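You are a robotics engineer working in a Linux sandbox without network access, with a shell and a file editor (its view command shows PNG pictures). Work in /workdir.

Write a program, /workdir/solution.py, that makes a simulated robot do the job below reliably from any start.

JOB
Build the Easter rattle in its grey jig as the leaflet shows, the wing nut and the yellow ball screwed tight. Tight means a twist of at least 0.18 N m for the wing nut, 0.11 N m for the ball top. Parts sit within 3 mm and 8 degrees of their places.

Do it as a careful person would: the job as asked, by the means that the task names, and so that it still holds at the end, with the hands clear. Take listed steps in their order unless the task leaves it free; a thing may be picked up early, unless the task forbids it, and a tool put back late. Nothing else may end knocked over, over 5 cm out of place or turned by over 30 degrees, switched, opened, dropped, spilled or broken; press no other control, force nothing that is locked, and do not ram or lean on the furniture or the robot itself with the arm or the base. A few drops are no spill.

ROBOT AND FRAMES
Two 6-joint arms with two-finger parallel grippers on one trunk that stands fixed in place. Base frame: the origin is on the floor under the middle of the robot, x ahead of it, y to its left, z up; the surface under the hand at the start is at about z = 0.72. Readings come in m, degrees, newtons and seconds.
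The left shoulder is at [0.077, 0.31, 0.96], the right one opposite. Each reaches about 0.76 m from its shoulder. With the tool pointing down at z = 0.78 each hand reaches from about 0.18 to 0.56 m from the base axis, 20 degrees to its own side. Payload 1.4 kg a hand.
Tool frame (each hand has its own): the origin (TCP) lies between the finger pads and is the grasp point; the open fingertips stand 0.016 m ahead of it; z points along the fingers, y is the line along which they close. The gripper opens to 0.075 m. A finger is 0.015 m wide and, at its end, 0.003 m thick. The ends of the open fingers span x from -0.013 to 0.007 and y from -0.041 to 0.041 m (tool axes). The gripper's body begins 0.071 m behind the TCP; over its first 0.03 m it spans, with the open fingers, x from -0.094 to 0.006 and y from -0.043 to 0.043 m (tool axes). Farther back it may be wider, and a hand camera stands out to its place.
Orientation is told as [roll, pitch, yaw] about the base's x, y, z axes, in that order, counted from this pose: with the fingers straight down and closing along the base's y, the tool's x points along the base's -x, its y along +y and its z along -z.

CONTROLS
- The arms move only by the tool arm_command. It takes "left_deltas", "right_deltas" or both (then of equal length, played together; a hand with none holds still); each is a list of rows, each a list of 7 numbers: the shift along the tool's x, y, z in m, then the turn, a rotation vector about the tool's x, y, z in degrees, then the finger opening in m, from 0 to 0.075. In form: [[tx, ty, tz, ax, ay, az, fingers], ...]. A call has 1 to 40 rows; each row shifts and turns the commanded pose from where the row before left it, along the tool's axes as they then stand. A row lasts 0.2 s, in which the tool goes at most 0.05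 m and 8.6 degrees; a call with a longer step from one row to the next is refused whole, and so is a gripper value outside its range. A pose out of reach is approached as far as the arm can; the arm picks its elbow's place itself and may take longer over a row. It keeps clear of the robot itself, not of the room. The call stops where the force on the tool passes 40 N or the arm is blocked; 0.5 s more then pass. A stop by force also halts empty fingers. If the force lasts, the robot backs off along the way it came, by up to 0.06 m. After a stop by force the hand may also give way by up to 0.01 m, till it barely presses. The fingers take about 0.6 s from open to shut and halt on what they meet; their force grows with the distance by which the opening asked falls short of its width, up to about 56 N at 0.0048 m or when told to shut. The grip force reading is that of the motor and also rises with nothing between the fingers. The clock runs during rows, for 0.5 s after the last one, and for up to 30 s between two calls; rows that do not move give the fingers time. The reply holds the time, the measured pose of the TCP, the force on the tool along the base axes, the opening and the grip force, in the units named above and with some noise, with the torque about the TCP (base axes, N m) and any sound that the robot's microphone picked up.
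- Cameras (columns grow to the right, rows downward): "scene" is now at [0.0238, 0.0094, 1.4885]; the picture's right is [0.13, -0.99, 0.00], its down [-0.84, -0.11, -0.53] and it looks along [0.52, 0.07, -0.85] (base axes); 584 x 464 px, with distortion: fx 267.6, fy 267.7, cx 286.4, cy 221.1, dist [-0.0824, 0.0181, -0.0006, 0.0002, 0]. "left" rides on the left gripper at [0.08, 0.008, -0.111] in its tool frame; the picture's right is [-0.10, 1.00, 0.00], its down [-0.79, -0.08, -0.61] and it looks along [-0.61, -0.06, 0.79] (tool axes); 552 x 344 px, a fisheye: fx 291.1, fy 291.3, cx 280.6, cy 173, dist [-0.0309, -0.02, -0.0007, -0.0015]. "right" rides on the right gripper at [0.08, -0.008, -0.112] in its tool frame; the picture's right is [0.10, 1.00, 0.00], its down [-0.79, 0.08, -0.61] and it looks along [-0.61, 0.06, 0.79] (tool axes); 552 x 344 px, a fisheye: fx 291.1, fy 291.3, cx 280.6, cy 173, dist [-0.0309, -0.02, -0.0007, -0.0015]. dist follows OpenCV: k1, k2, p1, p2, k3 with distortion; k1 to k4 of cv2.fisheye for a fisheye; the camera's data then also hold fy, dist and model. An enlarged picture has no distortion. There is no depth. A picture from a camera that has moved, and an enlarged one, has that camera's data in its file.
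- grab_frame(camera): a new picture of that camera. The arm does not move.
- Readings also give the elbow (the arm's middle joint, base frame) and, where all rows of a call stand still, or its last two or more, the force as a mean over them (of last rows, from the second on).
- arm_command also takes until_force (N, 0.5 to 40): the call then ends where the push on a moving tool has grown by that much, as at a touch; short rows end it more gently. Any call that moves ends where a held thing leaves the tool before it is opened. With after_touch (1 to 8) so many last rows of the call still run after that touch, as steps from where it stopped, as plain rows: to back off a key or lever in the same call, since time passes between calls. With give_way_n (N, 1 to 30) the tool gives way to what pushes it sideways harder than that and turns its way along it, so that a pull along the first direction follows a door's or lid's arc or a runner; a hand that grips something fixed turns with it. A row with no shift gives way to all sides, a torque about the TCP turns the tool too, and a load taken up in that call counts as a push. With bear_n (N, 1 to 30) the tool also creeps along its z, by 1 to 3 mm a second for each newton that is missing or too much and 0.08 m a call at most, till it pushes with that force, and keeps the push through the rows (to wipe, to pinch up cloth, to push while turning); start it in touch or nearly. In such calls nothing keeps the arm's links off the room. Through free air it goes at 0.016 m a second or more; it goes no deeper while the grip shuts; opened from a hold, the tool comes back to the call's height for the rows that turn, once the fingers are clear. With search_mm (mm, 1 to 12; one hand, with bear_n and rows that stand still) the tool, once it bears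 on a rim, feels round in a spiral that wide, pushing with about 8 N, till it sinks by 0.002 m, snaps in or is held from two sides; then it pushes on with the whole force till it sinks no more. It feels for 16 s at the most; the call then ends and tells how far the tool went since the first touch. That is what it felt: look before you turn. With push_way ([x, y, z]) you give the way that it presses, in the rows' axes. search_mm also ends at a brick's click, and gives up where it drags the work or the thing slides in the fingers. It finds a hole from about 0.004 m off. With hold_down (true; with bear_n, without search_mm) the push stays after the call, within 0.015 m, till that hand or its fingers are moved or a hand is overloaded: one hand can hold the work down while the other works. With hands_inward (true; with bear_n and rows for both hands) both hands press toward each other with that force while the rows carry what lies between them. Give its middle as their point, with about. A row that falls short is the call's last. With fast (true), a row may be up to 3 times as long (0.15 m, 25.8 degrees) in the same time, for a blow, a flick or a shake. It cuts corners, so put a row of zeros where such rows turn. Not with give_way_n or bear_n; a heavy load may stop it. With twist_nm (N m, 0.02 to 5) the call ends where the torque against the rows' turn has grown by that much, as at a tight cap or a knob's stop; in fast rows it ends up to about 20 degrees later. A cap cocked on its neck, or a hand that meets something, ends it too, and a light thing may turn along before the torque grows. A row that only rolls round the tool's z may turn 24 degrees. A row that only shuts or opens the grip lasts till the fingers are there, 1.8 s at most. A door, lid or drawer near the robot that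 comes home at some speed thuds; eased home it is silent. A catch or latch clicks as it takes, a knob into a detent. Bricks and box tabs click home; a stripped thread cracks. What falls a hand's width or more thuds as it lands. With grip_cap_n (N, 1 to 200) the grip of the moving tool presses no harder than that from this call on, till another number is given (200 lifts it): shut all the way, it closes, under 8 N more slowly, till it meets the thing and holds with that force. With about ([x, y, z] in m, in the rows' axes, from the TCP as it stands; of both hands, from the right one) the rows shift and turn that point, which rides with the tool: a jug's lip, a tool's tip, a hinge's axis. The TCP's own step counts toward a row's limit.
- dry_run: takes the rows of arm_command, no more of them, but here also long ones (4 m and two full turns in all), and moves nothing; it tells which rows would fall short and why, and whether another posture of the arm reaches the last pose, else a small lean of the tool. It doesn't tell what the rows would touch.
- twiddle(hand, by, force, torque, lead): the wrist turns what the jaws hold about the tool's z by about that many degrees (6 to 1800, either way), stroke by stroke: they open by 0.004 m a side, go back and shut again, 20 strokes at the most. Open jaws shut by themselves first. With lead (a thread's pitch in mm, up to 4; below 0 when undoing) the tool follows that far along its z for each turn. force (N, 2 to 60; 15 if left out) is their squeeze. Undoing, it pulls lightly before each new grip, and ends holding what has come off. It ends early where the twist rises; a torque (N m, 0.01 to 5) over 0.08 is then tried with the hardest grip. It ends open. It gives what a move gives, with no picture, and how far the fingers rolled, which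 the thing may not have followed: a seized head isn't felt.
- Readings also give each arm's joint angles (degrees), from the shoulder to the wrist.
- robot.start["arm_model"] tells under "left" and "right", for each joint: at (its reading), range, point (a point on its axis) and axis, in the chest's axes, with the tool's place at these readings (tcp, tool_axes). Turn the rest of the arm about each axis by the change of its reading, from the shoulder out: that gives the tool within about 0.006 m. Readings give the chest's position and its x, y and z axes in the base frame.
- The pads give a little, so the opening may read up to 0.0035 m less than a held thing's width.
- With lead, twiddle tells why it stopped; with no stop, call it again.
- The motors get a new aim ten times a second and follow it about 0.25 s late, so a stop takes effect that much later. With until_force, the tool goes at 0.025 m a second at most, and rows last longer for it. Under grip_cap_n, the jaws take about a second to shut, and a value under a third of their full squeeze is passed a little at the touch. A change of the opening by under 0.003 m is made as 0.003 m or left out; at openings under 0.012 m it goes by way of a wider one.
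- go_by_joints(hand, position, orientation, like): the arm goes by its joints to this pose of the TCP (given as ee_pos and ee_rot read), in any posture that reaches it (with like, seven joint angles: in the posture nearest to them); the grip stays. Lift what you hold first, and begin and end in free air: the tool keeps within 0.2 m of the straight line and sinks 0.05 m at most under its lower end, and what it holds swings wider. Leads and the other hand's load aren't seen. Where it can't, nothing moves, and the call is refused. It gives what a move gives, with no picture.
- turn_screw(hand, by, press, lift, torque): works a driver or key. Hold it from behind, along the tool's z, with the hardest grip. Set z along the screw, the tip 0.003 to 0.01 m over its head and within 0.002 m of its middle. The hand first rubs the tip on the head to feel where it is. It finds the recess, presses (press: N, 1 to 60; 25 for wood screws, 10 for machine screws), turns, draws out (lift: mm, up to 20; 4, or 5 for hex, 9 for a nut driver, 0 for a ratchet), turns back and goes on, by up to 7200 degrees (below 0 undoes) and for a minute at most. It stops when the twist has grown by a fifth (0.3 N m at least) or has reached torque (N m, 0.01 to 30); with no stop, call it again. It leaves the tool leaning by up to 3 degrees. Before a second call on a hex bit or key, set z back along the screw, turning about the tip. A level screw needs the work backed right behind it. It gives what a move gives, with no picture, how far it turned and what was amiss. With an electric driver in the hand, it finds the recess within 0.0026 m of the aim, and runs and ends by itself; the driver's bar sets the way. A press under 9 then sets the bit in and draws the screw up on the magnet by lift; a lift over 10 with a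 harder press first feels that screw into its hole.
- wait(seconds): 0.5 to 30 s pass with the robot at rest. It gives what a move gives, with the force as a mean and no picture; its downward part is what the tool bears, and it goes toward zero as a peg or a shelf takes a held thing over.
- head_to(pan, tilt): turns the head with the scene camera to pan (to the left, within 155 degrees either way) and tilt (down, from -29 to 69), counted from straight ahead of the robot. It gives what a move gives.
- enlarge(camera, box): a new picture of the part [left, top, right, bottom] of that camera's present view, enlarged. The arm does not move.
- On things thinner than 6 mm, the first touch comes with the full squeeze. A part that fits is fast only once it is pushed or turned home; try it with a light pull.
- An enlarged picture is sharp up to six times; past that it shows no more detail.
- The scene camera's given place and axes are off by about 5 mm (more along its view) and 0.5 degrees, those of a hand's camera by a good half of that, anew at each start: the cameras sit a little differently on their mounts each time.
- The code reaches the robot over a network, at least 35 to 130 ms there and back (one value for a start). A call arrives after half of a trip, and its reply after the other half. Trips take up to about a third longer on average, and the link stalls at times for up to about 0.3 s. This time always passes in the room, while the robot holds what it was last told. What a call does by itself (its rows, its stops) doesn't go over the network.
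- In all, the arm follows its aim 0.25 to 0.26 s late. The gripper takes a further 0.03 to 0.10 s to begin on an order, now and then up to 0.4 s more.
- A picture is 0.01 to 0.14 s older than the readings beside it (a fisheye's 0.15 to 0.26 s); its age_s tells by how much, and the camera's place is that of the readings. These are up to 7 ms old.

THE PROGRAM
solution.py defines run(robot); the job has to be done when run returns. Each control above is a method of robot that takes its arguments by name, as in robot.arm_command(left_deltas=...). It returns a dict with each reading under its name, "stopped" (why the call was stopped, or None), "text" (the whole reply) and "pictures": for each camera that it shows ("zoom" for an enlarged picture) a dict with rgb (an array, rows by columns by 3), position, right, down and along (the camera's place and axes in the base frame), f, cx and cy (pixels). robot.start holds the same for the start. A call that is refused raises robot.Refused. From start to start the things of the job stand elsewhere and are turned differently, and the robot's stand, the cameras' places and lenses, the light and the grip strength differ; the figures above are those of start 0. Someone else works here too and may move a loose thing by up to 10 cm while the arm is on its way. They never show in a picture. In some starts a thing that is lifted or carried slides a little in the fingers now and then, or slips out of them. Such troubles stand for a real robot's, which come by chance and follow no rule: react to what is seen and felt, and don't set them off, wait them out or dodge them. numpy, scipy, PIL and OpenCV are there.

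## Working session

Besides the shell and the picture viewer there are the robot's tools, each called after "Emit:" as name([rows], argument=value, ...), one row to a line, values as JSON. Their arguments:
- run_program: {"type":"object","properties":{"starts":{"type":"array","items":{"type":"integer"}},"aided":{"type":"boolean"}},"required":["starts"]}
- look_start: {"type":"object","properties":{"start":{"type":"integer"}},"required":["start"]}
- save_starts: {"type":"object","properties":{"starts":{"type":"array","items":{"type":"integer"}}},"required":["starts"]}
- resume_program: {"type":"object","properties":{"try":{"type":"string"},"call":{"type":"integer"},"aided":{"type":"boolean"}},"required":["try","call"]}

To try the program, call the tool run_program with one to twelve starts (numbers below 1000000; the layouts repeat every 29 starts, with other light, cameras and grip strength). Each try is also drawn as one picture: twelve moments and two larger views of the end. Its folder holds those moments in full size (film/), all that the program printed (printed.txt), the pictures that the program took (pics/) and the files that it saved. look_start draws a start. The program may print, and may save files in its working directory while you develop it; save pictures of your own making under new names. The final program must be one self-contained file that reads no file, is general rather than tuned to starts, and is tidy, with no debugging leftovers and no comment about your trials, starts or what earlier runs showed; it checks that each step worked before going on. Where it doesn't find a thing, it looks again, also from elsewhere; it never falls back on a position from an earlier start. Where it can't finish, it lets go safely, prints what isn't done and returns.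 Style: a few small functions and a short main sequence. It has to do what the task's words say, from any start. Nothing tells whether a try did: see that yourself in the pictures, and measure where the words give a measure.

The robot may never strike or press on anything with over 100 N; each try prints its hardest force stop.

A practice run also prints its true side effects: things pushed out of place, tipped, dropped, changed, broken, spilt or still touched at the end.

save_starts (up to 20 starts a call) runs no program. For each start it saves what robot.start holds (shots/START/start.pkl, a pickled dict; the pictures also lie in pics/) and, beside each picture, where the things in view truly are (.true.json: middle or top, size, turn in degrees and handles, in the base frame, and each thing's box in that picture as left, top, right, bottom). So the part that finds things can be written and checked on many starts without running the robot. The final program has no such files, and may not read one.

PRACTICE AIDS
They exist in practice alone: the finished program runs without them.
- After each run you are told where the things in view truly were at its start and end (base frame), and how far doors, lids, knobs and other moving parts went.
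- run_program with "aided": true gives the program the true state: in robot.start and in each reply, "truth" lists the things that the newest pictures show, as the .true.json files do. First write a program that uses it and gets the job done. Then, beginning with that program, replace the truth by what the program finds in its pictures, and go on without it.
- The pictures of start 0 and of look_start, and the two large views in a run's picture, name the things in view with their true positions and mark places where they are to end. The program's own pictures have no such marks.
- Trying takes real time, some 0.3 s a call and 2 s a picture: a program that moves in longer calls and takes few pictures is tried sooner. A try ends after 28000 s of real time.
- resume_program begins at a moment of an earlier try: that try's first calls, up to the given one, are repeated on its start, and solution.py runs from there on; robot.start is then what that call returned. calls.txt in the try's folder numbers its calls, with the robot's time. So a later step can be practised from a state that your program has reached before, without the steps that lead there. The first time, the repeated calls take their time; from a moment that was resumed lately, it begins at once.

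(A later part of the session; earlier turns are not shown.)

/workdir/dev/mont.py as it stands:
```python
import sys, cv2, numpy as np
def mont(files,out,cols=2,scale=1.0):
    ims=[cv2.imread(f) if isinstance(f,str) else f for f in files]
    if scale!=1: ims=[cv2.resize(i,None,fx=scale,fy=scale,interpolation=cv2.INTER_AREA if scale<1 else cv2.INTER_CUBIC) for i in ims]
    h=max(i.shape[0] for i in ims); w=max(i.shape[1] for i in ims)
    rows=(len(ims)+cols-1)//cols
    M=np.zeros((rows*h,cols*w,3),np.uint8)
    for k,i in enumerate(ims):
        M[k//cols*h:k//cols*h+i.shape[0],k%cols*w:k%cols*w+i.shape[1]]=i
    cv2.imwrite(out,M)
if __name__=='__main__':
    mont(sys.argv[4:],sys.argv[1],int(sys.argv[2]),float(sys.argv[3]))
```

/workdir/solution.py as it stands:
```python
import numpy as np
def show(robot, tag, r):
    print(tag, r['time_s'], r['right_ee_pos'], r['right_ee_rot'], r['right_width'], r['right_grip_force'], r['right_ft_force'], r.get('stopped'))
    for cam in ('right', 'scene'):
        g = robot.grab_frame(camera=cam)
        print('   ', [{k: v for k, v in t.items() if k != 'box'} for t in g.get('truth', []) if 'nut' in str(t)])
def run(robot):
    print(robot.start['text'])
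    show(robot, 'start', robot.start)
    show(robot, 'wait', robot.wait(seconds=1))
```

Emit:
resume_program(try="045_start167", call=619, aided=true)

```text
start 167: the program ran to its end; ended at 649 s after 5 calls; force stops 0; side effects: rattle nut is still touched; rattle nut does not stay where it was left; picture: runs/048_start167/film.png
truly, at the start (base frame, m): rattle handle middle [0.449, -0.179, 0.789], turned -87.0 degrees; plain cheek middle [0.623, 0.132, 0.755], turned -80.0 degrees; cog wheel middle [0.448, 0.35, 0.732], turned -153.0 degrees; slotted end block middle [0.58, -0.377, 0.733], turned 105.0 degrees; wooden reed middle [0.465, -0.273, 0.753], turned -87.0 degrees; painted cheek middle [0.554, 0.305, 0.738], turned -107.0 degrees; wing nut middle [0.508, -0.065, 0.727], turned -152.0 degrees; ball top middle [0.558, -0.177, 0.734], turned -33.0 degrees; rattle parts block middle [0.433, -0.24, 0.735], turned -87.0 degrees; cart wheel middle [0.61, -0.52, 0.769], turned -90.0 degrees; rooster body middle [0.487, -0.595, 0.746], turned -90.0 degrees
truly, at the end (base frame, m): rattle handle middle [0.565, 0.07, 0.791], turned 0.0 degrees; plain cheek middle [0.565, -0.008, 0.827], turned -90.0 degrees; cog wheel middle [0.565, 0.07, 0.821], turned -180.0 degrees; slotted end block middle [0.566, -0.078, 0.821], turned -90.0 degrees; painted cheek middle [0.565, -0.008, 0.837], turned -90.0 degrees; wing nut middle [0.494, -0.42, 0.892], turned 168.0 degrees; ball top middle [0.558, -0.177, 0.734], turned -33.0 degrees; cart wheel middle [0.61, -0.52, 0.769], turned -90.0 degrees; rooster body middle [0.487, -0.595, 0.746], turned -90.0 degrees; cart wheel middle [0.61, -0.585, 0.769], turned -90.0 degrees;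 rattle parts block middle [0.433, -0.239, 0.735], turned -87.0 degrees; wheel parts block middle [0.61, -0.635, 0.731], turned -90.0 degrees; linchpin middle [0.61, -0.695, 0.746], turned -90.0 degrees; axle block middle [0.49, -0.74, 0.741], turned -90.0 degrees; drawbar grip middle [0.61, -0.745, 0.755], turned -90.0 degrees; candelabrum leaflet middle [0.831, -0.19, 0.853], turned 90.0 degrees
time_s: 646.8
left_ee_pos: [0.2046, 0.5146, 0.9641]
left_ee_rot: [-1.5, -2.1, 57.1]
left_ft_force: [-0.3, 1.0, -0.5]
left_wrist_torque: [0.01, 0.01, 0.0]
left_width: 0.0518
left_grip_force: 0.0
left_joint angles: [-57.0, 4.9, 0.0, 102.8, 70.3, 88.5, 0.1]
left_elbow: [0.0832, 0.3362, 1.2232]
right_ee_pos: [0.4977, -0.4196, 0.9066]
right_ee_rot: [2.4, -36.4, -105.4]
right_ft_force: [-0.8, 0.2, -0.7]
right_wrist_torque: [0.01, -0.02, -0.01]
right_width: 0.0304
right_grip_force: 53.0
right_joint angles: [-7.2, 44.0, 0.0, 61.9, 77.1, 126.4, 98.4]
right_elbow: [0.2619, -0.3262, 1.15]
right joints allow a turn about the tool's z of: [10.0, -60.0]
chest position: [0.0, 0.0001, 0.96]
chest axes: [[1.0, 0.0, 0.0], [0.0, 1.0, 0.0], [0.0, 0.0, 1.0]]
head pan, tilt: [4.2, 52.8]
start 646.8 [0.4977, -0.4196, 0.9066] [2.4, -36.4, -105.4] 0.0304 53.0 [-0.8, 0.2, -0.7] None
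    [{'name': 'wing nut', 'centre': [0.494, -0.42, 0.892], 'size': [0.033, 0.014, 0.018], 'yaw': 168.0, 'tilt': 89, 'foot_top_z': [0.88, 0.904]}]
    [{'name': 'wing nut', 'centre': [0.494, -0.42, 0.892], 'size': [0.033, 0.014, 0.018], 'yaw': 168.0, 'tilt': 89, 'foot_top_z': [0.88, 0.904]}]
wait 648.5 [0.4978, -0.4196, 0.9066] [2.4, -36.4, -105.4] 0.0304 52.7 [-1.0, -0.2, -1.5] None
    [{'name': 'wing nut', 'centre': [0.494, -0.42, 0.892], 'size': [0.033, 0.014, 0.018], 'yaw': 168.0, 'tilt': 89, 'foot_top_z': [0.88, 0.904]}]
    [{'name': 'wing nut', 'centre': [0.494, -0.42, 0.892], 'size': [0.033, 0.014, 0.018], 'yaw': 168.0, 'tilt': 89, 'foot_top_z': [0.88, 0.904]}]
```

```bash
cd /workdir; sed -n 1,58p src/c_plan.py; sed -n 149,240p src/c_plan.py
```

```text
# ---------------------------------------------------------------- planning grasps

WORK_AREA = np.c_[oblong(-0.46, 0.58, -0.25, 0.2), np.zeros(4)]  # in the jig's frame
SAFE_HEIGHT = TABLE + 0.17
PAD = np.array([0.0025, 0, 0.012])  # the point of the finger pads that is laid on a grip point
STAND_OFF = 0.1  # from how far a hand reaches for what the other holds
MAKESHIFT = 4  # the cost of a grip that is good for carrying a part, but not for fitting it


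class Ground:
    """Height maps of what stands on the table, widened for each class of hand points."""
    CLEARANCES = ((2, 0.0008), (2, 0.003), (7, 0.005))  # sideways in mm, upward in m

    def __init__(self, frame, bodies):
        self.back = pose([0.6, 0.5, 0]) @ inv(frame)
        height = np.zeros((1400, 900), np.float32)
        for body in bodies:
            i, j, z = self.cells(self.back @ body.T, body.shape.cloud(0.0012))
            np.maximum.at(height, (i, j), np.float32(z))
        self.beds = cv2.erode(cv2.dilate(height, np.ones((5, 5))), np.ones((11, 11)))
        if bodies:  # the next workplace, and the leaflets behind the work
            height[1160:, 300:] = 0.14
            height = np.maximum(height, np.float32(np.clip((np.arange(900) - 650) * 0.004, 0, 0.3)))
        self.taken = height > 0
        self.maps = np.array([cv2.dilate(height, np.ones((2 * r + 1, 2 * r + 1))) + lift for r, lift in self.CLEARANCES])

    @staticmethod
    def cells(T, points):
        x, y, z = np.moveaxis(np.float32(T[..., :3, :3]) @ np.float32(points.T) + np.float32(T[..., :3, 3:]), -2, 0)
        return np.int32(x * 1000).clip(0, 1399), np.int32(y * 1000).clip(0, 899), z

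    def room(self, T, points, classes):
        """The least height to spare under points that ride with each of the poses T."""
        i, j, z = self.cells(self.back @ T, points)
        return (z - self.maps[classes, i, j]).min(-1)

    def bed(self, view, shape, T, lift, tip):
        """Lift a thing along the line of sight, and let it sink and tip (radians a step) until it rests."""
        R, centre = T[:3, :3], shape.cloud(0.004).mean(0)
        points = np.r_[shape.corners, shape.cloud(0.004)] - centre
        pixel, z = view.pixels(apply(T, centre)), apply(T, centre)[2] + lift
        for _ in range(4):
            i, j, height = self.cells(self.back @ pose(view.on_level(pixel, z), R), points)
            x, y, _ = R @ points.T
            rise, *turn = linprog([1, 0, 0], np.c_[-np.ones_like(x), -y, x], height - self.beds[i, j],
                                  bounds=[(None, None), (-tip, tip), (-tip, tip)]).x
            R, z = rot([*turn, 0]) @ R, z + rise
        return pose(view.on_level(pixel, z), R) @ pose(-centre)

    def elbow_room(self, T, points):
        """How far points that ride with the poses T keep from all things, the table's edges and the jig's shadow."""
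        free = np.uint8(~self.taken)
        free[:185] = free[:, :280] = free[480:870, 500:] = 0
        return cv2.distanceTransform(free, cv2.DIST_L2, 3)[self.cells(self.back @ T, points)[:2]].min(-1) / 1000

    def admits(self, tools, widths, extra):
def stopovers(part, jig, ground):
    """Free poses on the table at which a part can be set down, and their costs. Small parts right themselves."""
    shape, count, turns = part.shape, 80000, [UPRIGHT]
    if part.T[2, 2] < 0.8:
        turns += [*ATTITUDES[part.name][:3], *[rx(a) for a in (10, 20, 30) if shape.size < 0.1]]
    turn = RANDOM.integers(len(turns), size=count)
    rests = np.array([resting(shape, R, np.zeros(2), 0) for R in turns])
    places = RANDOM.uniform([-0.4, -0.21, 0], [0.54, 0.1, 0], (count, 3))
    spots = jig @ pose(places, rz(RANDOM.uniform(0, 360, count))) @ rests[turn]
    points = thin(shape.cloud(0.002), 0.012)
    room = np.concatenate([ground.elbow_room(some, points) for some in np.split(spots, 10)])
    keep = np.flatnonzero(room > 0.012)[:3000]
    return spots[keep], 3 * np.exp(-room[keep] / 0.03) + 2 * np.arccos(spots[keep, 2, 2].clip(-1, 1))


def cheapest(options):
    return min(options, key=lambda option: option[0])


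def shortlist(cost, spread):
    """Some of the grasps that are within a spread of the cheapest."""
    return np.argsort(cost + spread * RANDOM.random(len(cost)))[:min(np.isfinite(cost).sum(), 25)]


def best_stopover(part, jig, ground, fetch, deliver):
    """The cheapest (cost, side, grasp, pose) for setting a part down between a grasp of fetch and one of deliver."""
    tools, widths, own = grasps(part.name)
    spots, total = stopovers(part, jig, ground)
    bare, ups = Ground(jig, []), (inv(jig) @ spots)[:, 2].round(4)

    def options(costs):
        """For each spot the best cost, side and grasp. A skew grip is no good for tipping the part."""
        best = np.tile([np.inf, 0, 0], (len(spots), 1))
        for upward, (side, cost) in itertools.product(np.unique(ups, axis=0), costs.items()):
            cost = cost + 10 * (own - MAKESHIFT).clip(0) * (1 - upward[:3] @ part.T[2, :3])
            rows, k = np.flatnonzero((ups == upward).all(1)), np.flatnonzero(np.isfinite(cost))
            at = spots[rows[0]] @ tools[k]
            cost[k[(at[:, 2, 2] > -0.17) | ~bare.admits(at, widths[k], 12)]] = np.inf
            k = shortlist(cost, 2)
            if len(k):
                at = spots[rows, None] @ tools[k]
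                sums = cost[k] + np.maximum(strain(side, at), strain(side, up(0.04) @ at))
                found = np.c_[sums.min(1), np.full(len(rows), side), k[sums.argmin(1)]]
                best[rows] = np.where(found[:, :1] < best[rows, :1], found, best[rows])
        return best

    first, second = options(fetch), options(deliver)
    total = total + first[:, 0] + np.minimum(second[:, 0], 30)
    for n in np.argsort(total)[:np.isfinite(total).sum()]:
        k = np.int32([first[n, 2], second[n, 2]] if np.isfinite(second[n, 0]) else [first[n, 2]])
        if ground.admits(spots[n] @ tools[k], widths[k], 14).all():
            return total[n], int(first[n, 1]), k[0], spots[n]
    return np.inf, 0, 0, None


def laying(side, part, jig, ground):
    """The cost of each sure grasp from above for setting a part down upright, where it has a choice of spots."""
    tools, _, own = grasps(part.name)
    spots, cost = stopovers(part, jig, ground)[0], np.full(len(own), np.inf)
    k = np.flatnonzero((own < MAKESHIFT) & (tools[:, 2, 2] < -0.85))
    at = spots[spots[:, 2, 2] > 0.99][:400, None] @ tools[k]
    if len(at) > 8:
        cost[k] = own[k] + np.sort(np.maximum(strain(side, at), strain(side, up(0.04) @ at)), axis=0)[8]
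    return cost


def best_handover(name, jig, fetch, deliver):
    """The cheapest (cost, side, grasp, pose, second grasp) for passing a part to the other hand in the air."""
    tools, widths, _ = grasps(name)
    places, turns = RANDOM.uniform([-0.15, -0.2, 0.2], [0.3, -0.08, 0.3], (6000, 3)), RANDOM.normal(size=(6000, 4))
    spots = jig @ pose(places, Rotation.from_quat(turns).as_matrix()) @ pose(-SHAPES[name].middle)
    spots = spots[lowest(spots, SHAPES[name]) > SAFE_HEIGHT]

    def holders(side, costs):
        """Some grasps, each with the hand's points and its cost at every spot; the hand keeps to its own side."""
        for k in shortlist(costs[side], 15):
            at = spots @ tools[k]
            cost = np.maximum(strain(side, at), strain(side, at @ up(-STAND_OFF))) + costs[side][k]
            yield k, cKDTree(apply(tools[k], hand_points(widths[k] + 24)[0])), np.where(side * at[:, 1, 2] < -0.2, cost, np.inf)

    ways = [(np.inf, 0, 0, None, 0)]
    for side in fetch:
        for (a, giver, first), (b, taker, second) in itertools.product(holders(side, fetch), holders(-side, deliver)):
            if not giver.count_neighbors(taker, 0.02):
                ways.append(((first + second).min(), side, a, spots[(first + second).argmin()], b))
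    return cheapest(ways)
```

```bash
cd /workdir; cp dev/final_v045.py solution.py; ls runs | tr '\n' ' ' | cut -c1-3000; echo; grep -l "left the tool" runs/*/log.txt | tr '\n' ' '; echo; grep -n -B6 -A8 "TROUBLE" runs/044_start51/log.txt | cut -c1-220
```

```text
001_start0 003_start0 004_start0 005_start0 006_start1 006_start10 006_start12 006_start13 006_start2 006_start3 006_start4 006_start5 006_start6 006_start7 006_start8 006_start9 007_start0 008_start0 009_start0 010_start7 011_start7 012_start7 013_start7 014_start7 015_start7 016_start7 017_start7 018_start7 019_start7 020_start7 021_start7 022_start7 023_start0 023_start1 023_start2 023_start3 024_start2 025_start2 026_start3 027_start3 028_start0 028_start1 028_start10 028_start11 028_start13 028_start2 028_start3 028_start4 028_start5 028_start6 028_start8 028_start9 029_start0 029_start3 029_start4 030_start0 030_start1 030_start10 030_start12 030_start13 030_start2 030_start3 030_start4 030_start5 030_start6 030_start8 030_start9 031_start29 031_start30 031_start31 031_start32 031_start33 031_start34 031_start35 031_start36 031_start37 031_start38 031_start39 031_start42 032_start31 032_start35 032_start36 032_start37 033_start29 033_start30 033_start32 033_start33 033_start35 033_start37 033_start38 033_start39 033_start40 033_start41 033_start42 033_start43 034_start32 034_start37 034_start43 034_start58 034_start59 034_start60 034_start62 034_start63 034_start65 034_start68 034_start69 034_start71 035_start100 035_start101 035_start32 035_start63 035_start66 035_start69 035_start87 035_start88 035_start90 035_start93 035_start96 035_start99 036_start101 036_start32 036_start63 036_start92 037_start116 037_start120 037_start124 037_start129 038_start15 038_start16 038_start17 038_start18 038_start19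 038_start20 038_start21 038_start22 038_start23 038_start24 038_start25 038_start26 044_start16 044_start17 044_start44 044_start45 044_start47 044_start48 044_start49 044_start51 044_start52 044_start54 044_start55 044_start74 045_start132 045_start146 045_start164 045_start167 045_start179 045_start194 045_start199 045_start211 045_start244 045_start27 045_start275 045_start28 046_start167 047_start167 048_start167 

runs/019_start7/log.txt runs/028_start10/log.txt runs/028_start11/log.txt runs/028_start4/log.txt runs/030_start4/log.txt runs/030_start6/log.txt runs/030_start9/log.txt runs/036_start101/log.txt runs/036_start63/log.txt runs/044_start48/log.txt runs/044_start49/log.txt runs/044_start51/log.txt runs/044_start54/log.txt 
823-[653 771s] CHECKPOINT 653 picked
824-[653 771s] == set_down right
825-[654 773s]    r 6 at [ 571.4 -277.1  880.8] lead [ 0.6  1.4  2.   0.  -0.  -0. ] F [-0.7  0.  -0.3] M [ 0. -1.  0.] w30.3 g53   
826-[655 781s]    r 36 at [ 557.1 -366.   907.5] lead [ 0.7 -0.4  1.9 -0.1 -0.2 -0. ] F [1.4 0.6 0.4] M [-3. -2.  1.] w30.3 g52   
827-[656 784s] NEWKEY {'heard': 'thud', 'stopped in row 6 (right hand)': 'the held thing left the tool; the commanded pose is now the measured one'}
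828-[656 784s]    r 8 at [ 558.1 -365.6  828.5] lead [0. 0. 0. 0. 0. 0.] F [-1.1 -0.2  0.7] M [-1.  0. -5.] w0.0 g38 stopped in row 6 (right hand): the held thing left the tool; the commanded pose is now the measured one
829:[656 784s] == TROUBLE the right arm was stopped: stopped in row 6 (right hand): the held thing left the tool; the commanded pose is now the measured one
830-[656 784s] CHECKPOINT 656 trouble
831-[656 784s] == recover
832-[656 784s] == survey
833-[657 785s]    r 5 at [ 556.3 -366.5  904.9] lead [ 1.6  1.1  4.1  0.  -0.4  0.1] F [-1.6 -0.1 -1.3] M [ 2. -3. -4.] w0.0 g39   
834-[659 795s]    r 23 at [ 195.7 -512.4  968.8] lead [-1.4  1.8  1.1  0.3 -0.3 -0.6] F [ 1.2 -1.  -0.5] M [-5.  0.  2.] w0.0 g39   
835-[660 796s]    r 1 at [ 195.7 -512.4  968.8] lead [-1.4  1.8  1.1  0.3 -0.3 -0.6] F [ 1.3 -1.4 -0.9] M [1. 1. 0.] w0.0 g39   
836-[668 796s] search nut 48.2 [-0.   0.9 -0.5]
837-[668 796s]   look head jig 0.79 0.0/0.1; handle 0.66 0.7/0.4; plain 0.77 0.5/0.1; cog 0.54 0.4/0.1; block 0.92 0.2/0.1; painted 0.84 0.3/0.3; nut! 0.21 2.6/1.0; ball 0.93 0.0/0.3; rack 0.86 1.9/0.1; rest 0.83 1.0/0.1
--
919-[736 924s]    r 1 at [444.4 -41.2 738.1] lead [-3.5  0.2 -4.4 -0.2  0.5  0.1] F [ 1.5 -0.1  2.3] M [ -2. -13.  -5.] w44.0 g0   
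920-[737 925s]    r 1 at [444.3 -41.2 738.1] lead [-4.1  0.  -4.9 -0.3  0.7  0.2] F [ 0.2 -0.9  3.1] M [ -9. -10.  -5.] w44.0 g0   
921-[738 926s]    r 1 at [444.2 -41.2 737.7] lead [-4.   0.  -8.6 -0.3  0.7  0.2] F [-0.8 -1.8  4. ] M [-4. -5. -5.] w44.0 g0   
922-[739 928s]    r 0 at [445.4 -40.7 738. ] lead [-5.2 -0.5 -9.  -0.7  0.7  0.2] F [-1.1 -1.2  4.7] M [-14.  17.  -3.] w30.0 g51   
923-[740 929s] NEWKEY {'stopped in row 3 (right hand)': 'the held thing left the tool; the commanded pose is now the measured one'}
924-[740 929s]    r 2 at [444.3 -39.3 742.4] lead [0. 0. 0. 0. 0. 0.] F [ 0.2  0.4 -0.6] M [6. 2. 2.] w12.2 g53 stopped in row 3 (right hand): the held thing left the tool; the commanded pose is now the measured one  
925:[740 929s] == TROUBLE the right arm was stopped: stopped in row 3 (right hand): the held thing left the tool; the commanded pose is now the measured one
926-[740 929s] CHECKPOINT 740 trouble
927-[740 929s] == recover
928-[740 929s] == plan nut False
929-[740 929s] == set_down right
930-[741 932s]    r 9 at [442.9 -40.4 904.3] lead [ 1.2  1.1  4.1  0.3 -0.4  0. ] F [ 0.   0.  -1.2] M [1. 0. 4.] w12.2 g53   
931-[742 940s]    r 31 at [420.4  26.1 913. ] lead [-1.   1.4 -1.5  0.1  0.3  0.3] F [-1.4 -1.7  0. ] M [4. 1. 2.] w12.2 g52   
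932-[743 942s]    r 8 at [420.4  26.9 766.3] lead [-1.   0.5 -2.1  0.1  0.3  0.2] F [-1.3 -0.5 -1.9] M [ 4. -4.  2.] w12.2 g53   
933-[744 942s]   round fingers 0.86 0.0/0.1; nut! 0.30 4.1/0.4; jig 0.92 0.8/0.3
```

```bash
cd /workdir; sed -n 836,856p runs/044_start51/log.txt | cut -c1-200; for f in $(grep -l "left the tool" runs/*/log.txt); do echo "## $f"; awk '/== (plan|pick)/{p=$0} /== (set_down|fit|thread|hand)/{q=$0} / at .*left the tool/{print substr(p,1,50) " | " substr(q,1,40) " | " substr($0,1,150)}' $f; done; grep -h "Trouble" runs/03[5-8]_*/printed.txt runs/04[45]_*/printed.txt | cut -c1-100 | sed 's/row [0-9]*/row N/' | sort | uniq -c | sort -rn
```

```text
[668 796s] search nut 48.2 [-0.   0.9 -0.5]
[668 796s]   look head jig 0.79 0.0/0.1; handle 0.66 0.7/0.4; plain 0.77 0.5/0.1; cog 0.54 0.4/0.1; block 0.92 0.2/0.1; painted 0.84 0.3/0.3; nut! 0.21 2.6/1.0; ball 0.93 0.0/0.3; rack 0.86 1.9/0.1; r
[668 796s] == plan nut True
[668 796s] == pick right nut 1318
[669 802s]    r 1 at [ 195.3 -512.   968.2] lead [ 0.4 -0.2  0.5 -0.  -0.   0.2] F [-1.1  0.3 -0.5] M [1. 2. 2.] w46.6 g0   
[670 806s]    r 13 at [ 469.5 -409.7  912.6] lead [ 2.4  1.3 -0.6 -0.   0.2  0.1] F [-1.1  0.4  0. ] M [ 1.  2. -3.] w46.6 g0   
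[671 808s]    r 5 at [ 471.7 -410.2  820.9] lead [ 0.2  1.7 -2.1  0.1  0.1 -0. ] F [-0.3 -1.8  1.1] M [2. 2. 0.] w46.6 g0   
[672 808s]   round fingers 0.77 0.1/0.1; nut 0.70 3.9/1.1
[673 810s]    r 3 at [ 471.5 -409.4  780.1] lead [-0.9  2.  -1.8  0.   0.3 -0.1] F [ 0.4 -0.3  1.1] M [-1.  2.  2.] w34.4 g0   
[674 810s]   look f1030 nut 0.71 0.3/0.8
[675 812s]    r 2 at [ 471.6 -409.1  761. ] lead [-1.3  1.9 -2.4 -0.2  0.1  0. ] F [ 0.  -0.8  1.1] M [3. 3. 4.] w34.4 g0   
[676 812s]   look f1009 fingers 0.67 0.2/0.2; nut 0.74 0.5/0.3
[677 814s]    r 1 at [ 471.9 -409.   746.3] lead [-1.5  1.6 -2.2  0.3  0.1 -0. ] F [-0.7 -0.3  1.1] M [0. 1. 2.] w34.4 g0   
[678 815s]    r 1 at [ 471.1 -407.7  742.9] lead [-1.6  1.4 -1.9  0.3  0.1 -0. ] F [-0.4 -0.4  0.9] M [0. 2. 1.] w34.4 g0   
[679 816s]    r 1 at [ 471.3 -407.8  740.3] lead [-1.8  1.5 -5.5  0.3  0.1 -0. ] F [-1.5  0.3  4.3] M [-8.  8.  0.] w34.4 g0   
[680 817s]    r 0 at [ 474.5 -409.8  742.3] lead [-4.9  3.5 -7.8  0.8  1.2  0.2] F [-2.4  0.   4.6] M [ 0. 10. -5.] w8.1 g53   
[681 819s]    r 2 at [ 472.4 -409.9  773.3] lead [ 1.9  0.1  4.1 -0.2 -0.5 -0. ] F [-0.1  0.  -1. ] M [-3.  0.  1.] w8.1 g53   
[681 819s] CHECKPOINT 681 picked
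[681 819s] == set_down right
[682 822s]    r 7 at [ 470.9 -409.9  907.8] lead [ 1.4  0.2  4.1 -0.1 -0.4  0.1] F [ 1.   0.4 -0.6] M [ 0. -3. -2.] w8.1 g53   
[683 826s]    r 17 at [437.8 -27.9 892.9] lead [ 0.9 -0.2  1.2 -0.1 -0.2 -0.1] F [ -9.4 -10.5  -2. ] M [8. 0. 1.] w8.1 g53   
## runs/019_start7/log.txt
 |  | [686 859s]    r 1 at [509.  -38.  863.4] lead [0. 0. 0. 0. 0. 0.] F [1.  0.6 0.1] M [15. -7. -8.] w19.8 g57 stopped in row 3 (right hand): the held th
## runs/028_start10/log.txt
[969 1023s] == plan nut  | [969 1023s] == set_down right  | [972 1027s]    r 8 at [ 311.8 -152.6  841.9] lead [0. 0. 0. 0. 0. 0.] F [ 7.2  1.1 -1.2] M [-7.  7.  8.] w0.0 g40 stopped in row 4 (right hand): the h
## runs/028_start11/log.txt
[537 584s] == pick left painted 1282 | [551 608s] == thread_on left  | [552 610s]    l 7 at [390.4 483.8 854.2] lead [0. 0. 0. 0. 0. 0.] F [-1.1 -0.5 -2.1] M [ 4. -3.  3.] w0.0 g40 stopped in row 5 (left hand): the held t
## runs/028_start4/log.txt
[495 482s] == pick left painted 1382 | [456 451s] == thread_on right  | [510 509s]    l 2 at [454.6 416.1 778. ] lead [0. 0. 0. 0. 0. 0.] F [-0.1 -0.1  0.4] M [2. 4. 0.] w0.0 g45 stopped in row 7 (left hand): the held thin
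## runs/030_start4/log.txt
[308 314s] == pick right block 402 | [324 342s] == thread_on right  | [326 350s]    r 32 at [419.  -20.1 929. ] lead [0. 0. 0. 0. 0. 0.] F [-0.9 -1.3  0. ] M [-3. -3. -3.] w0.0 g45 stopped in row 19 (right hand): the hel
## runs/030_start6/log.txt
[258 278s] == pick right block 402 | [246 259s] == set_down left  | [273 308s]    r 2 at [378.  -82.1 775.3] lead [0. 0. 0. 0. 0. 0.] F [ 0.9  0.5 -0.2] M [0. 0. 3.] w0.0 g42 stopped in row 8 (right hand): the held thi
## runs/030_start9/log.txt
[113 109s] == pick left plain 1261 | [129 144s] == set_down left  | [130 145s]    l 5 at [548.6 396.7 846.2] lead [0. 0. 0. 0. 0. 0.] F [ 0.2  0.9 -2. ] M [ 4. -4.  1.] w0.0 g28 stopped in row 4 (left hand): the held t
## runs/036_start101/log.txt
[545 525s] == pick left nut 11 | [559 547s] == set_down left | [561 551s]    l 11 at [395.   59.4 910.6] lead [0. 0. 0. 0. 0. 0.] F [ 2.1 -0.7 -0.4] M [ 5. -8.  2.] w0.0 g40 stopped in row 8 (left hand): the held 
[606 627s] == pick right nut 1587 | [585 587s] == set_down left | [622 651s]    r 2 at [ 328.2 -260.9  773.5] lead [0. 0. 0. 0. 0. 0.] F [ 1.6  0.4 -0.7] M [-5.  3. -1.] w0.0 g40 stopped in row 9 (right hand): the he
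## runs/036_start63/log.txt
[129 146s] == pick left plain 1212 | [145 167s] == thread_on left  | [146 168s]    l 8 at [392.4 126.  771.7] lead [0. 0. 0. 0. 0. 0.] F [0.3 0.2 0.2] M [ 0.  1. -2.] w0.0 g37 stopped in row 1 (left hand): the held thin
## runs/044_start48/log.txt
[611 637s] == pick right painted 1482 | [596 618s] == set_down left | [628 668s]    r 2 at [398.5 140.5 766.3] lead [0. 0. 0. 0. 0. 0.] F [ 0.3  0.4 -1.5] M [-1.  0.  0.] w0.0 g29 stopped in row 8 (right hand): the held 
## runs/044_start49/log.txt
[595 593s] == pick right painted 3014 | [615 627s] == thread_on right  | [616 629s]    r 4 at [560.6 104.1 928.1] lead [0. 0. 0. 0. 0. 0.] F [ 0.3  0.  -0.9] M [ 0. -3.  0.] w0.0 g28 stopped in row 5 (right hand): the held 
## runs/044_start51/log.txt
[637 744s] == pick right nut 1609 | [653 771s] == set_down right | [656 784s]    r 8 at [ 558.1 -365.6  828.5] lead [0. 0. 0. 0. 0. 0.] F [-1.1 -0.2  0.7] M [-1.  0. -5.] w0.0 g38 stopped in row 6 (right hand): the he
[720 893s] == pick right nut 1036 | [681 819s] == set_down right | [740 929s]    r 2 at [444.3 -39.3 742.4] lead [0. 0. 0. 0. 0. 0.] F [ 0.2  0.4 -0.6] M [6. 2. 2.] w12.2 g53 stopped in row 3 (right hand): the held th
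## runs/044_start54/log.txt
[486 463s] == pick left painted 1382 | [499 483s] == set_down left | [504 493s]    l 1 at [414.6 269.8 747.9] lead [0. 0. 0. 0. 0. 0.] F [-0.9  0.  -0.1] M [ 1.  1. -4.] w0.0 g30 stopped in row 2 (left hand): the held t
      7 Trouble: the plain was not found
      7 Trouble: the nut was not found
      6 Trouble: the right arm was stopped: stopped in row N (right hand): the held thing left the tool; the
      5 Trouble: the left arm was stopped: stopped in row N (left hand): the held thing left the tool; the c
      1 Trouble: the right arm was stopped: stopped in row N (right hand): the force on the tool passed its 
      1 Trouble: the painted does not go into its place
      1 Trouble: the nut does not show in its place
      1 Trouble: the handle does not show in the hand
      1 Trouble: the ball does not go into its place
      1 Trouble: no grasp reaches the reed
```

```bash
cd /workdir/runs/045_start167; python /workdir/dev/mont.py /tmp/m.png 4 0.6 pics/666_zoom.png pics/668_zoom.png pics/670_zoom.png pics/672_zoom.png pics/667_zoom.png pics/669_zoom.png pics/671_zoom.png pics/673_zoom.png
```

```text
(no output)
```

View /tmp/m.png

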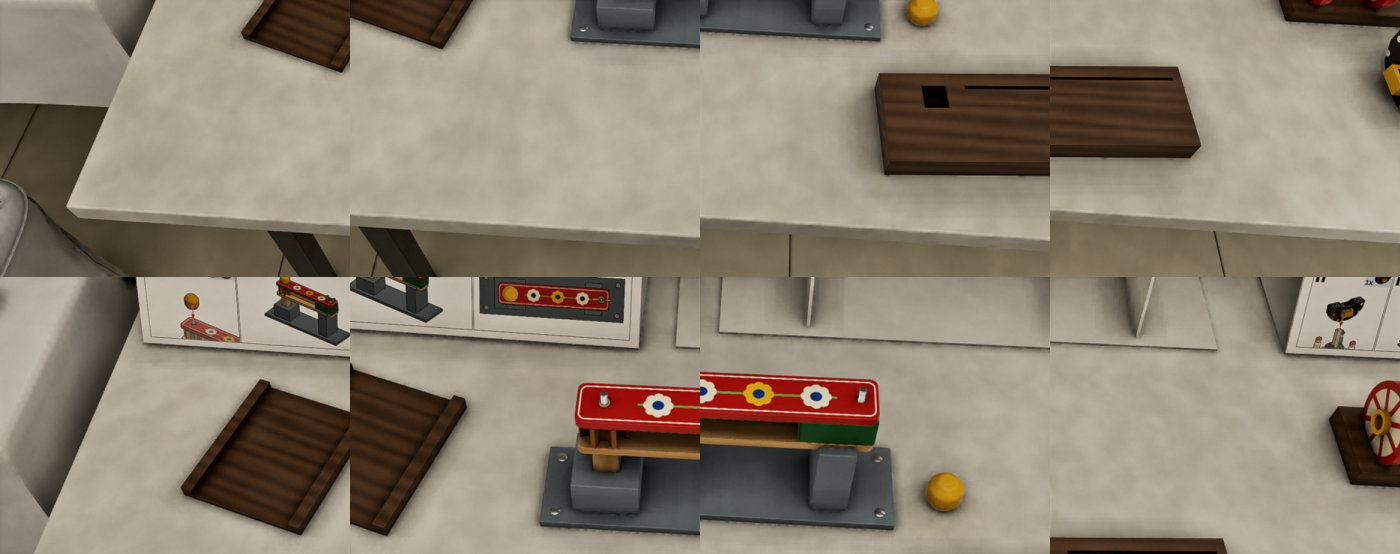

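```bash
cd /workdir; for f in $(grep -l "left the tool" runs/*/log.txt); do echo "## $f"; awk '/ at .*left the tool/{print "SLIP " substr($0,1,60); s=1; next} s==1 && /== pick/{print "   " substr($0,1,60); s=2} s==2 && / at .* g[1-9]/{print "   " substr($0,1,60); s=0}' $f; done; grep -n "w[0-9.]* g" runs/036_start101/log.txt | awk '/\[(55[6-9]|56[01]|61[89]|62[0-2]) /' | cut -c1-170
```

```text
## runs/019_start7/log.txt
SLIP [686 859s]    r 1 at [509.  -38.  863.4] lead [0. 0. 0. 0. 0
## runs/028_start10/log.txt
SLIP [972 1027s]    r 8 at [ 311.8 -152.6  841.9] lead [0. 0. 0. 
   [996 1050s] == pick right nut 1672
## runs/028_start11/log.txt
SLIP [552 610s]    l 7 at [390.4 483.8 854.2] lead [0. 0. 0. 0. 0
   [563 616s] == pick left painted 1282
   [574 633s]    l 0 at [420.7 492.5 744.9] lead [-0.9  0.3 -1.
## runs/028_start4/log.txt
SLIP [510 509s]    l 2 at [454.6 416.1 778. ] lead [0. 0. 0. 0. 0
   [521 516s] == pick left painted 1383
   [532 533s]    l 0 at [454.9 415.  750.2] lead [-0.4 -1.  -2.
## runs/030_start4/log.txt
SLIP [326 350s]    r 32 at [419.  -20.1 929. ] lead [0. 0. 0. 0. 
   [337 358s] == pick left block 29
   [348 380s]    l 0 at [361.5  64.2 742.7] lead [ 0.9  1.2 -0.
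## runs/030_start6/log.txt
SLIP [273 308s]    r 2 at [378.  -82.1 775.3] lead [0. 0. 0. 0. 0
   [284 317s] == pick right block 402
   [295 339s]    r 0 at [380.6 -89.4 743.8] lead [-0.6 -0.7 -2.
## runs/030_start9/log.txt
SLIP [130 145s]    l 5 at [548.6 396.7 846.2] lead [0. 0. 0. 0. 0
## runs/036_start101/log.txt
SLIP [561 551s]    l 11 at [395.   59.4 910.6] lead [0. 0. 0. 0. 
   [572 562s] == pick left nut 1318
   [584 584s]    l 0 at [490.7 245.2 741.3] lead [-3.3 -2.9 -7.
SLIP [622 651s]    r 2 at [ 328.2 -260.9  773.5] lead [0. 0. 0. 0
   [633 659s] == pick right nut 113
   [644 679s]    r 0 at [ 339.  -238.8  744.6] lead [-1.1 -0.1 
## runs/036_start63/log.txt
SLIP [146 168s]    l 8 at [392.4 126.  771.7] lead [0. 0. 0. 0. 0
   [157 177s] == pick left plain 1131
   [171 207s]    l 0 at [387.4 122.4 739.2] lead [-3.4  2.  -6.
## runs/044_start48/log.txt
SLIP [628 668s]    r 2 at [398.5 140.5 766.3] lead [0. 0. 0. 0. 0
   [639 680s] == pick left painted 1421
   [654 710s]    l 0 at [401.1 148.4 740.1] lead [ 1.1 -5.2 -1.
## runs/044_start49/log.txt
SLIP [616 629s]    r 4 at [560.6 104.1 928.1] lead [0. 0. 0. 0. 0
   [627 639s] == pick left painted 242
   [641 672s]    l 0 at [487.1 238.6 740. ] lead [-2.5  2.7 -7.
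## runs/044_start51/log.txt
SLIP [656 784s]    r 8 at [ 558.1 -365.6  828.5] lead [0. 0. 0. 0
   [668 796s] == pick right nut 1318
   [680 817s]    r 0 at [ 474.5 -409.8  742.3] lead [-4.9  3.5 
SLIP [740 929s]    r 2 at [444.3 -39.3 742.4] lead [0. 0. 0. 0. 0
   [768 980s] == pick right nut 31
   [779 1000s]    r 0 at [420.1  30.7 743.7] lead [-1.2 -0.2 -3
## runs/044_start54/log.txt
SLIP [504 493s]    l 1 at [414.6 269.8 747.9] lead [0. 0. 0. 0. 0
   [515 502s] == pick left painted 1427
   [526 526s]    l 0 at [414.9 267.4 739.8] lead [-0.7 -0.  -1.
1278:[556 544s]    l 1 at [417.3 186.2 737.9] lead [-0.2  0.8 -4.6  0.1 -0.2 -0.1] F [-2.5  0.1  3.7] M [ 5. -9.  5.] w39.8 g0   
1280:[557 545s]    l 0 at [419.  186.1 738.3] lead [-1.9  0.9 -5.1  0.2  0.3 -0.1] F [-1.4 -0.1  3.7] M [2. 2. 0.] w31.9 g52   
1282:[558 547s]    l 2 at [416.5 186.1 769.9] lead [ 2.3  0.1  3.5 -0.1 -0.6  0.1] F [ 0.8  0.4 -1.3] M [-3. -4. -2.] w31.9 g52   
1288:[560 549s]    l 7 at [414.7 186.6 905.7] lead [ 1.3 -0.7  3.1 -0.  -0.5  0. ] F [-0.4  0.4 -0.9] M [ 2. -1. -1.] w31.9 g52   
1290:[561 551s]    l 11 at [395.   59.4 910.6] lead [0. 0. 0. 0. 0. 0.] F [ 2.1 -0.7 -0.4] M [ 5. -8.  2.] w0.0 g40 stopped in row 8 (left hand): the held thing left the 
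1410:[618 646s]    r 1 at [ 332.1 -263.3  739.6] lead [-3.  -3.9 -5.9 -1.   0.4 -0.4] F [-0.1  0.3  3.3] M [ 1. 10.  1.] w38.7 g0   
1412:[619 646s]    r 1 at [ 332.1 -263.4  739.6] lead [-3.6 -4.3 -7.2 -1.2  0.5 -0.4] F [-0.6 -0.7  4.6] M [ 3.  6. -1.] w38.7 g0   
1414:[620 647s]    r 1 at [ 331.8 -262.9  738.8] lead [ -3.2  -4.8 -11.6  -2.4   0.5  -0.1] F [-2.3 -1.6 11. ] M [ 3. 25.  6.] w38.9 g0   
1416:[621 648s]    r 0 at [ 329.1 -262.4  738.6] lead [ -0.4  -5.3 -11.4  -2.5  -0.    0. ] F [-1.6 -1.4  9.7] M [-9.  7.  0.] w31.1 g52   
1418:[622 651s]    r 2 at [ 328.2 -260.9  773.5] lead [0. 0. 0. 0. 0. 0.] F [ 1.6  0.4 -0.7] M [-5.  3. -1.] w0.0 g40 stopped in row 9 (right hand): the held thing left t
```

```bash
cd /workdir; grep -n -A22 "^def hand_points" src/*.py | cut -c1-190; grep -n "^WRIST\|^HAND\|^PALM\|^FOREARM" src/*.py | cut -c1-220; cat dev/t42.py; grep -n "SAFE_HEIGHT\|\.above(" src/*.py | cut -c1-170
```

```text
src/a_geometry.py:242:def hand_points(width_mm):
src/a_geometry.py-243-    """Points on the hand, and for each the class of clearance it needs: least at the fingertips."""
src/a_geometry.py-244-    jaws = fingers(width_mm).cloud(0.003)
src/a_geometry.py-245-    groups = [jaws[jaws[:, 2] > -0.005], thin(jaws[(jaws[:, 2] <= -0.005) & (jaws[:, 2] > -0.04)], 0.006),
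src/a_geometry.py-246-              thin(np.r_[jaws[jaws[:, 2] <= -0.04], HAND.cloud(0.006)], 0.012)]
src/a_geometry.py-247-    return np.concatenate(groups), np.repeat([0, 1, 2], [len(g) for g in groups])
src/a_geometry.py-248-
src/a_geometry.py-249-
src/a_geometry.py-250-# ---------------------------------------------------------------- kinematics (radians)
src/a_geometry.py-251-
src/a_geometry.py-252-SIDES = dict(left=1, right=-1)
src/a_geometry.py-253-DOWN = np.diag([-1., 1., -1.])
src/a_geometry.py-254-LIMITS = np.radians([[-140, -80, 27, -82, 8, -112], [165, 110, 165, 82, 172, 112]])  # for planning
src/a_geometry.py-255-RANGE = np.radians([[-145, -85, 5, -85, 5, -115], [170, 115, 172, 85, 175, 115]])  # for commands
src/a_geometry.py-256-WRIST = np.array([-0.044, 0, -0.1663, 1])  # in the tool's frame
src/a_geometry.py-257-UPPER_ARM, FOREARM, ELBOW_BEND = 0.264, np.hypot(0.245, 0.06), np.arctan2(0.06, 0.245)
src/a_geometry.py-258-
src/a_geometry.py-259-
src/a_geometry.py-260-def joints(side, T):
src/a_geometry.py-261-    """Joint angles for tool poses; out of reach, the arm points at them with its elbow nearly straight."""
src/a_geometry.py-262-    x, z = T[..., :3, 0], T[..., :3, 2]
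src/a_geometry.py-263-    wrist = T[..., :3, :] @ WRIST - [0.06, 0.3 * side, 0.96]
src/a_geometry.py-264-    out = unit(wrist * [1, 1, 0])
src/a_geometry.py:235:PALM = Shape(prism(oblong(-90, 7, -45, 45), -88, -61))
src/a_geometry.py:236:HAND = Shape(PALM.placed(np.eye(4)), turned([(30, -205), (30, -88)], -44, n=12),
src/a_geometry.py:238:FOREARM_SHAPE = Shape(prism(square(70), 0, 290))
src/a_geometry.py:256:WRIST = np.array([-0.044, 0, -0.1663, 1])  # in the tool's frame
src/d_arm.py:5:WRIST_FRICTION = 0.06  # N m
src/e_task.py:17:HANDOVER = 7  # the cost of passing a part from hand to hand
"""ideal-arm simulation of the real step logic: t42.py layout:seed ... ; layout r<N> = random"""
import sys,json,pickle,time,glob
import rattle as r
from rattle import *
np.set_printoptions(precision=3,suppress=True,linewidth=200)
TN=dict(nut='wing nut',ball='ball top',handle='rattle handle',plain='plain cheek',cog='cog wheel',block='slotted end block',reed='wooden reed',painted='painted cheek')
JIG={0:(.515,.12),15:(.515,.12),16:(.565,.12),17:(.515,.12),18:(.515,.07),19:(.515,.07),20:(.565,.27),21:(.515,.12),22:(.565,.07),23:(.515,.12),24:(.515,.17),25:(.565,.22),26:(.515,.22),8:(.565,.22),4:(.515,.12)}
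try: JIG.update(json.load(open('jigs.json'),object_hook=lambda d:{int(k):v for k,v in d.items()}))
except FileNotFoundError: pass
class Ortho:
    def pixels(s,X): return X[:2]
    def on_level(s,p,z): return np.r_[p,z]
class Fake:
    Refused=KeyboardInterrupt
    def __init__(s,n): s.start=pickle.load(open(f'/workdir/shots/{n}/start.pkl','rb'))
class Ideal(Workshop):
    def survey(s):
        for n,T in s.where.items():
            if n not in s.things: s.put(n,T,1,1)
    def scout(s,*a): pass
    def screw(s,n): pass
    def pick(s,arm,name,k):
        s.tried[name].append(k); part=s.things[name]; s.log.append(f'{name}:{arm.name[0]}')
        arm.tool=part.T@grasps(name)[0][k]
        arm.source,arm.grasp,arm.held=part.T,k,s.put(name,part.T,1,1,arm); return True
    def leave(s,arm,T):
        n=arm.held.name; sl=slack(arm.side,T@grasps(n)[0][arm.grasp]); arm.held=None; s.put(n,T,1,1); s.where[n]=T
        if sl<3: s.log[-1]+=f'(slack {sl:.0f})'
    def set_down(s,arm,spot):
        s.log[-1]+='>SOURCE' if spot is arm.source else '>table'; s.leave(arm,spot)
    def fit(s,arm,seat): s.leave(arm,seat)
    def hand_over(s,giver,spot,k,**more):
        t=s.arms[-giver.side]; n=giver.held.name; t.tool=spot@grasps(n)[0][k]; s.log[-1]+='>HAND'
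        t.held,t.grasp,t.source,giver.held=s.put(n,spot,1,1,t),k,giver.source,None
        s.after_hand_over(t,**more)
    def after_hand_over(s,t,refuge=None):
        if refuge is not None: t.source=refuge
        s.unload(t,True)
def world(n):
    tr={}
    for c in('scene','left','right'):
        for t in json.load(open(f'/workdir/shots/{n}/pics/000_{c}.true.json'))['things']: tr[t['name']]=t
    w=Ideal(Fake(n)); w.log=[]; w.put('jig',pose([*JIG[n][:2],TABLE],rz(JIG[n][2] if len(JIG[n])>2 else -90)),1,1)
    for k,v in TN.items():
        R=rz(tr[v]['yaw'])@(rx(90) if k=='nut' else np.eye(3)); w.put(k,pose(np.array(tr[v]['centre'])-R@SHAPES[k].middle,R),1,1)
    for k in ('nut','ball','cog','block'): b=w.things[k]; w.put(k,resting(b.shape,b.T[:3,:3],b.centre[:3,3]),1,1)
    w.put('rack',w.things['handle'].T@inv(IN_RACK['handle']),1,1)
    c=w.things['painted'].centre
    w.put('rest',resting(SHAPES['rest'],rz(yaw(c)),apply(c,[0,.045,0])),1,1)
    w.put('plain',w.ground('plain').bed(Ortho(),SHAPES['plain'],w.things['plain'].T,0,0.2),1,1)
    return w
def rand_world(seed):
    g=np.random.default_rng(seed); w=world(g.choice(list(JIG))); J=w.things['jig'].T
    for k in ('cog','block','nut','ball','plain'): del w.things[k]
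    pts=lambda b: apply(b.T,thin(b.shape.cloud(.002),.004))[:,:2]
    gap=lambda k,T,skip=(): cKDTree(np.concatenate([pts(b) for b in w.things.values() if b.name not in skip])).query(pts(Body(SHAPES[k],T)))[0].min()
    home=apply(w.things['rest'].centre,[0,.045,0])
    while True:
        T=resting(SHAPES['plain'],rz(g.uniform(0,360)),home+np.r_[g.uniform(-.12,.12,2),0],TABLE+.02)
        if gap('plain',T,['rest'])>0.005 and apply(inv(J)@T,SHAPES['plain'].corners)[:,1].max()<.14: break
    w.put('plain',w.ground().bed(Ortho(),SHAPES['plain'],T,0,0.2),1,1)
    for k in ('cog','block','nut','ball'):
        while True:
            T=resting(SHAPES[k],rz(g.uniform(0,360))@(FACING if k=='nut' else np.eye(3)),apply(J,[g.uniform(-.25,.42),g.uniform(-.19,.12),0]))
            if gap(k,T)>0.02: break
        w.put(k,T,1,1)
    return w
def play(w):
    w.where={n:b.T for n,b in w.things.items()}; bad=0
    for _ in range(40):
        if len(w.done)==8: return True
        try: w.step()
        except Trouble as t:
            w.log.append('TROUBLE'); bad+=1
            if bad>=2: w.log.append(f'{t} at {(inv(w.things["jig"].T)@w.where[ORDER[len(w.done)]])[:2,3]} jig {w.things["jig"].T[:2,3]}'); return False
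if __name__=='__main__':
    for a in sys.argv[1:]:
        n,_,seed=a.partition(':'); r.RANDOM=np.random.default_rng(int(seed or 0)); t0=time.time()
        w=rand_world(int(n[1:])) if n[0]=='r' else world(int(n))
        ok=play(w); print(a,'ok' if ok else 'FAIL',f'{time.time()-t0:.0f}s',' '.join(l for l in w.log if '>' in l or ':' not in l or '(' in l),flush=True)
src/c_plan.py:6:SAFE_HEIGHT = TABLE + 0.17
src/c_plan.py:220:    spots = spots[lowest(spots, SHAPES[name]) > SAFE_HEIGHT]
src/d_arm.py:186:        need = max(SAFE_HEIGHT - apply(T, points)[:, 2].min(), 0)
src/d_arm.py:193:        start, end = self.above(self.tool, points), self.above(T, points)
src/d_arm.py:199:                while apply(chain(self.side, q)[0], points)[:, 2].min() < SAFE_HEIGHT - 0.001:
src/e_task.py:355:        arm.travel(arm.above(up(0.04) @ part.T @ grasp, np.array([[0, 0, -0.08]])), self.ground())
src/e_task.py:434:        arm.travel(arm.above(peek @ goal(entry), arm.riders()), self.ground())
src/e_task.py:557:        arm.travel(arm.above(tool(ready), arm.riders()), self.ground())
```

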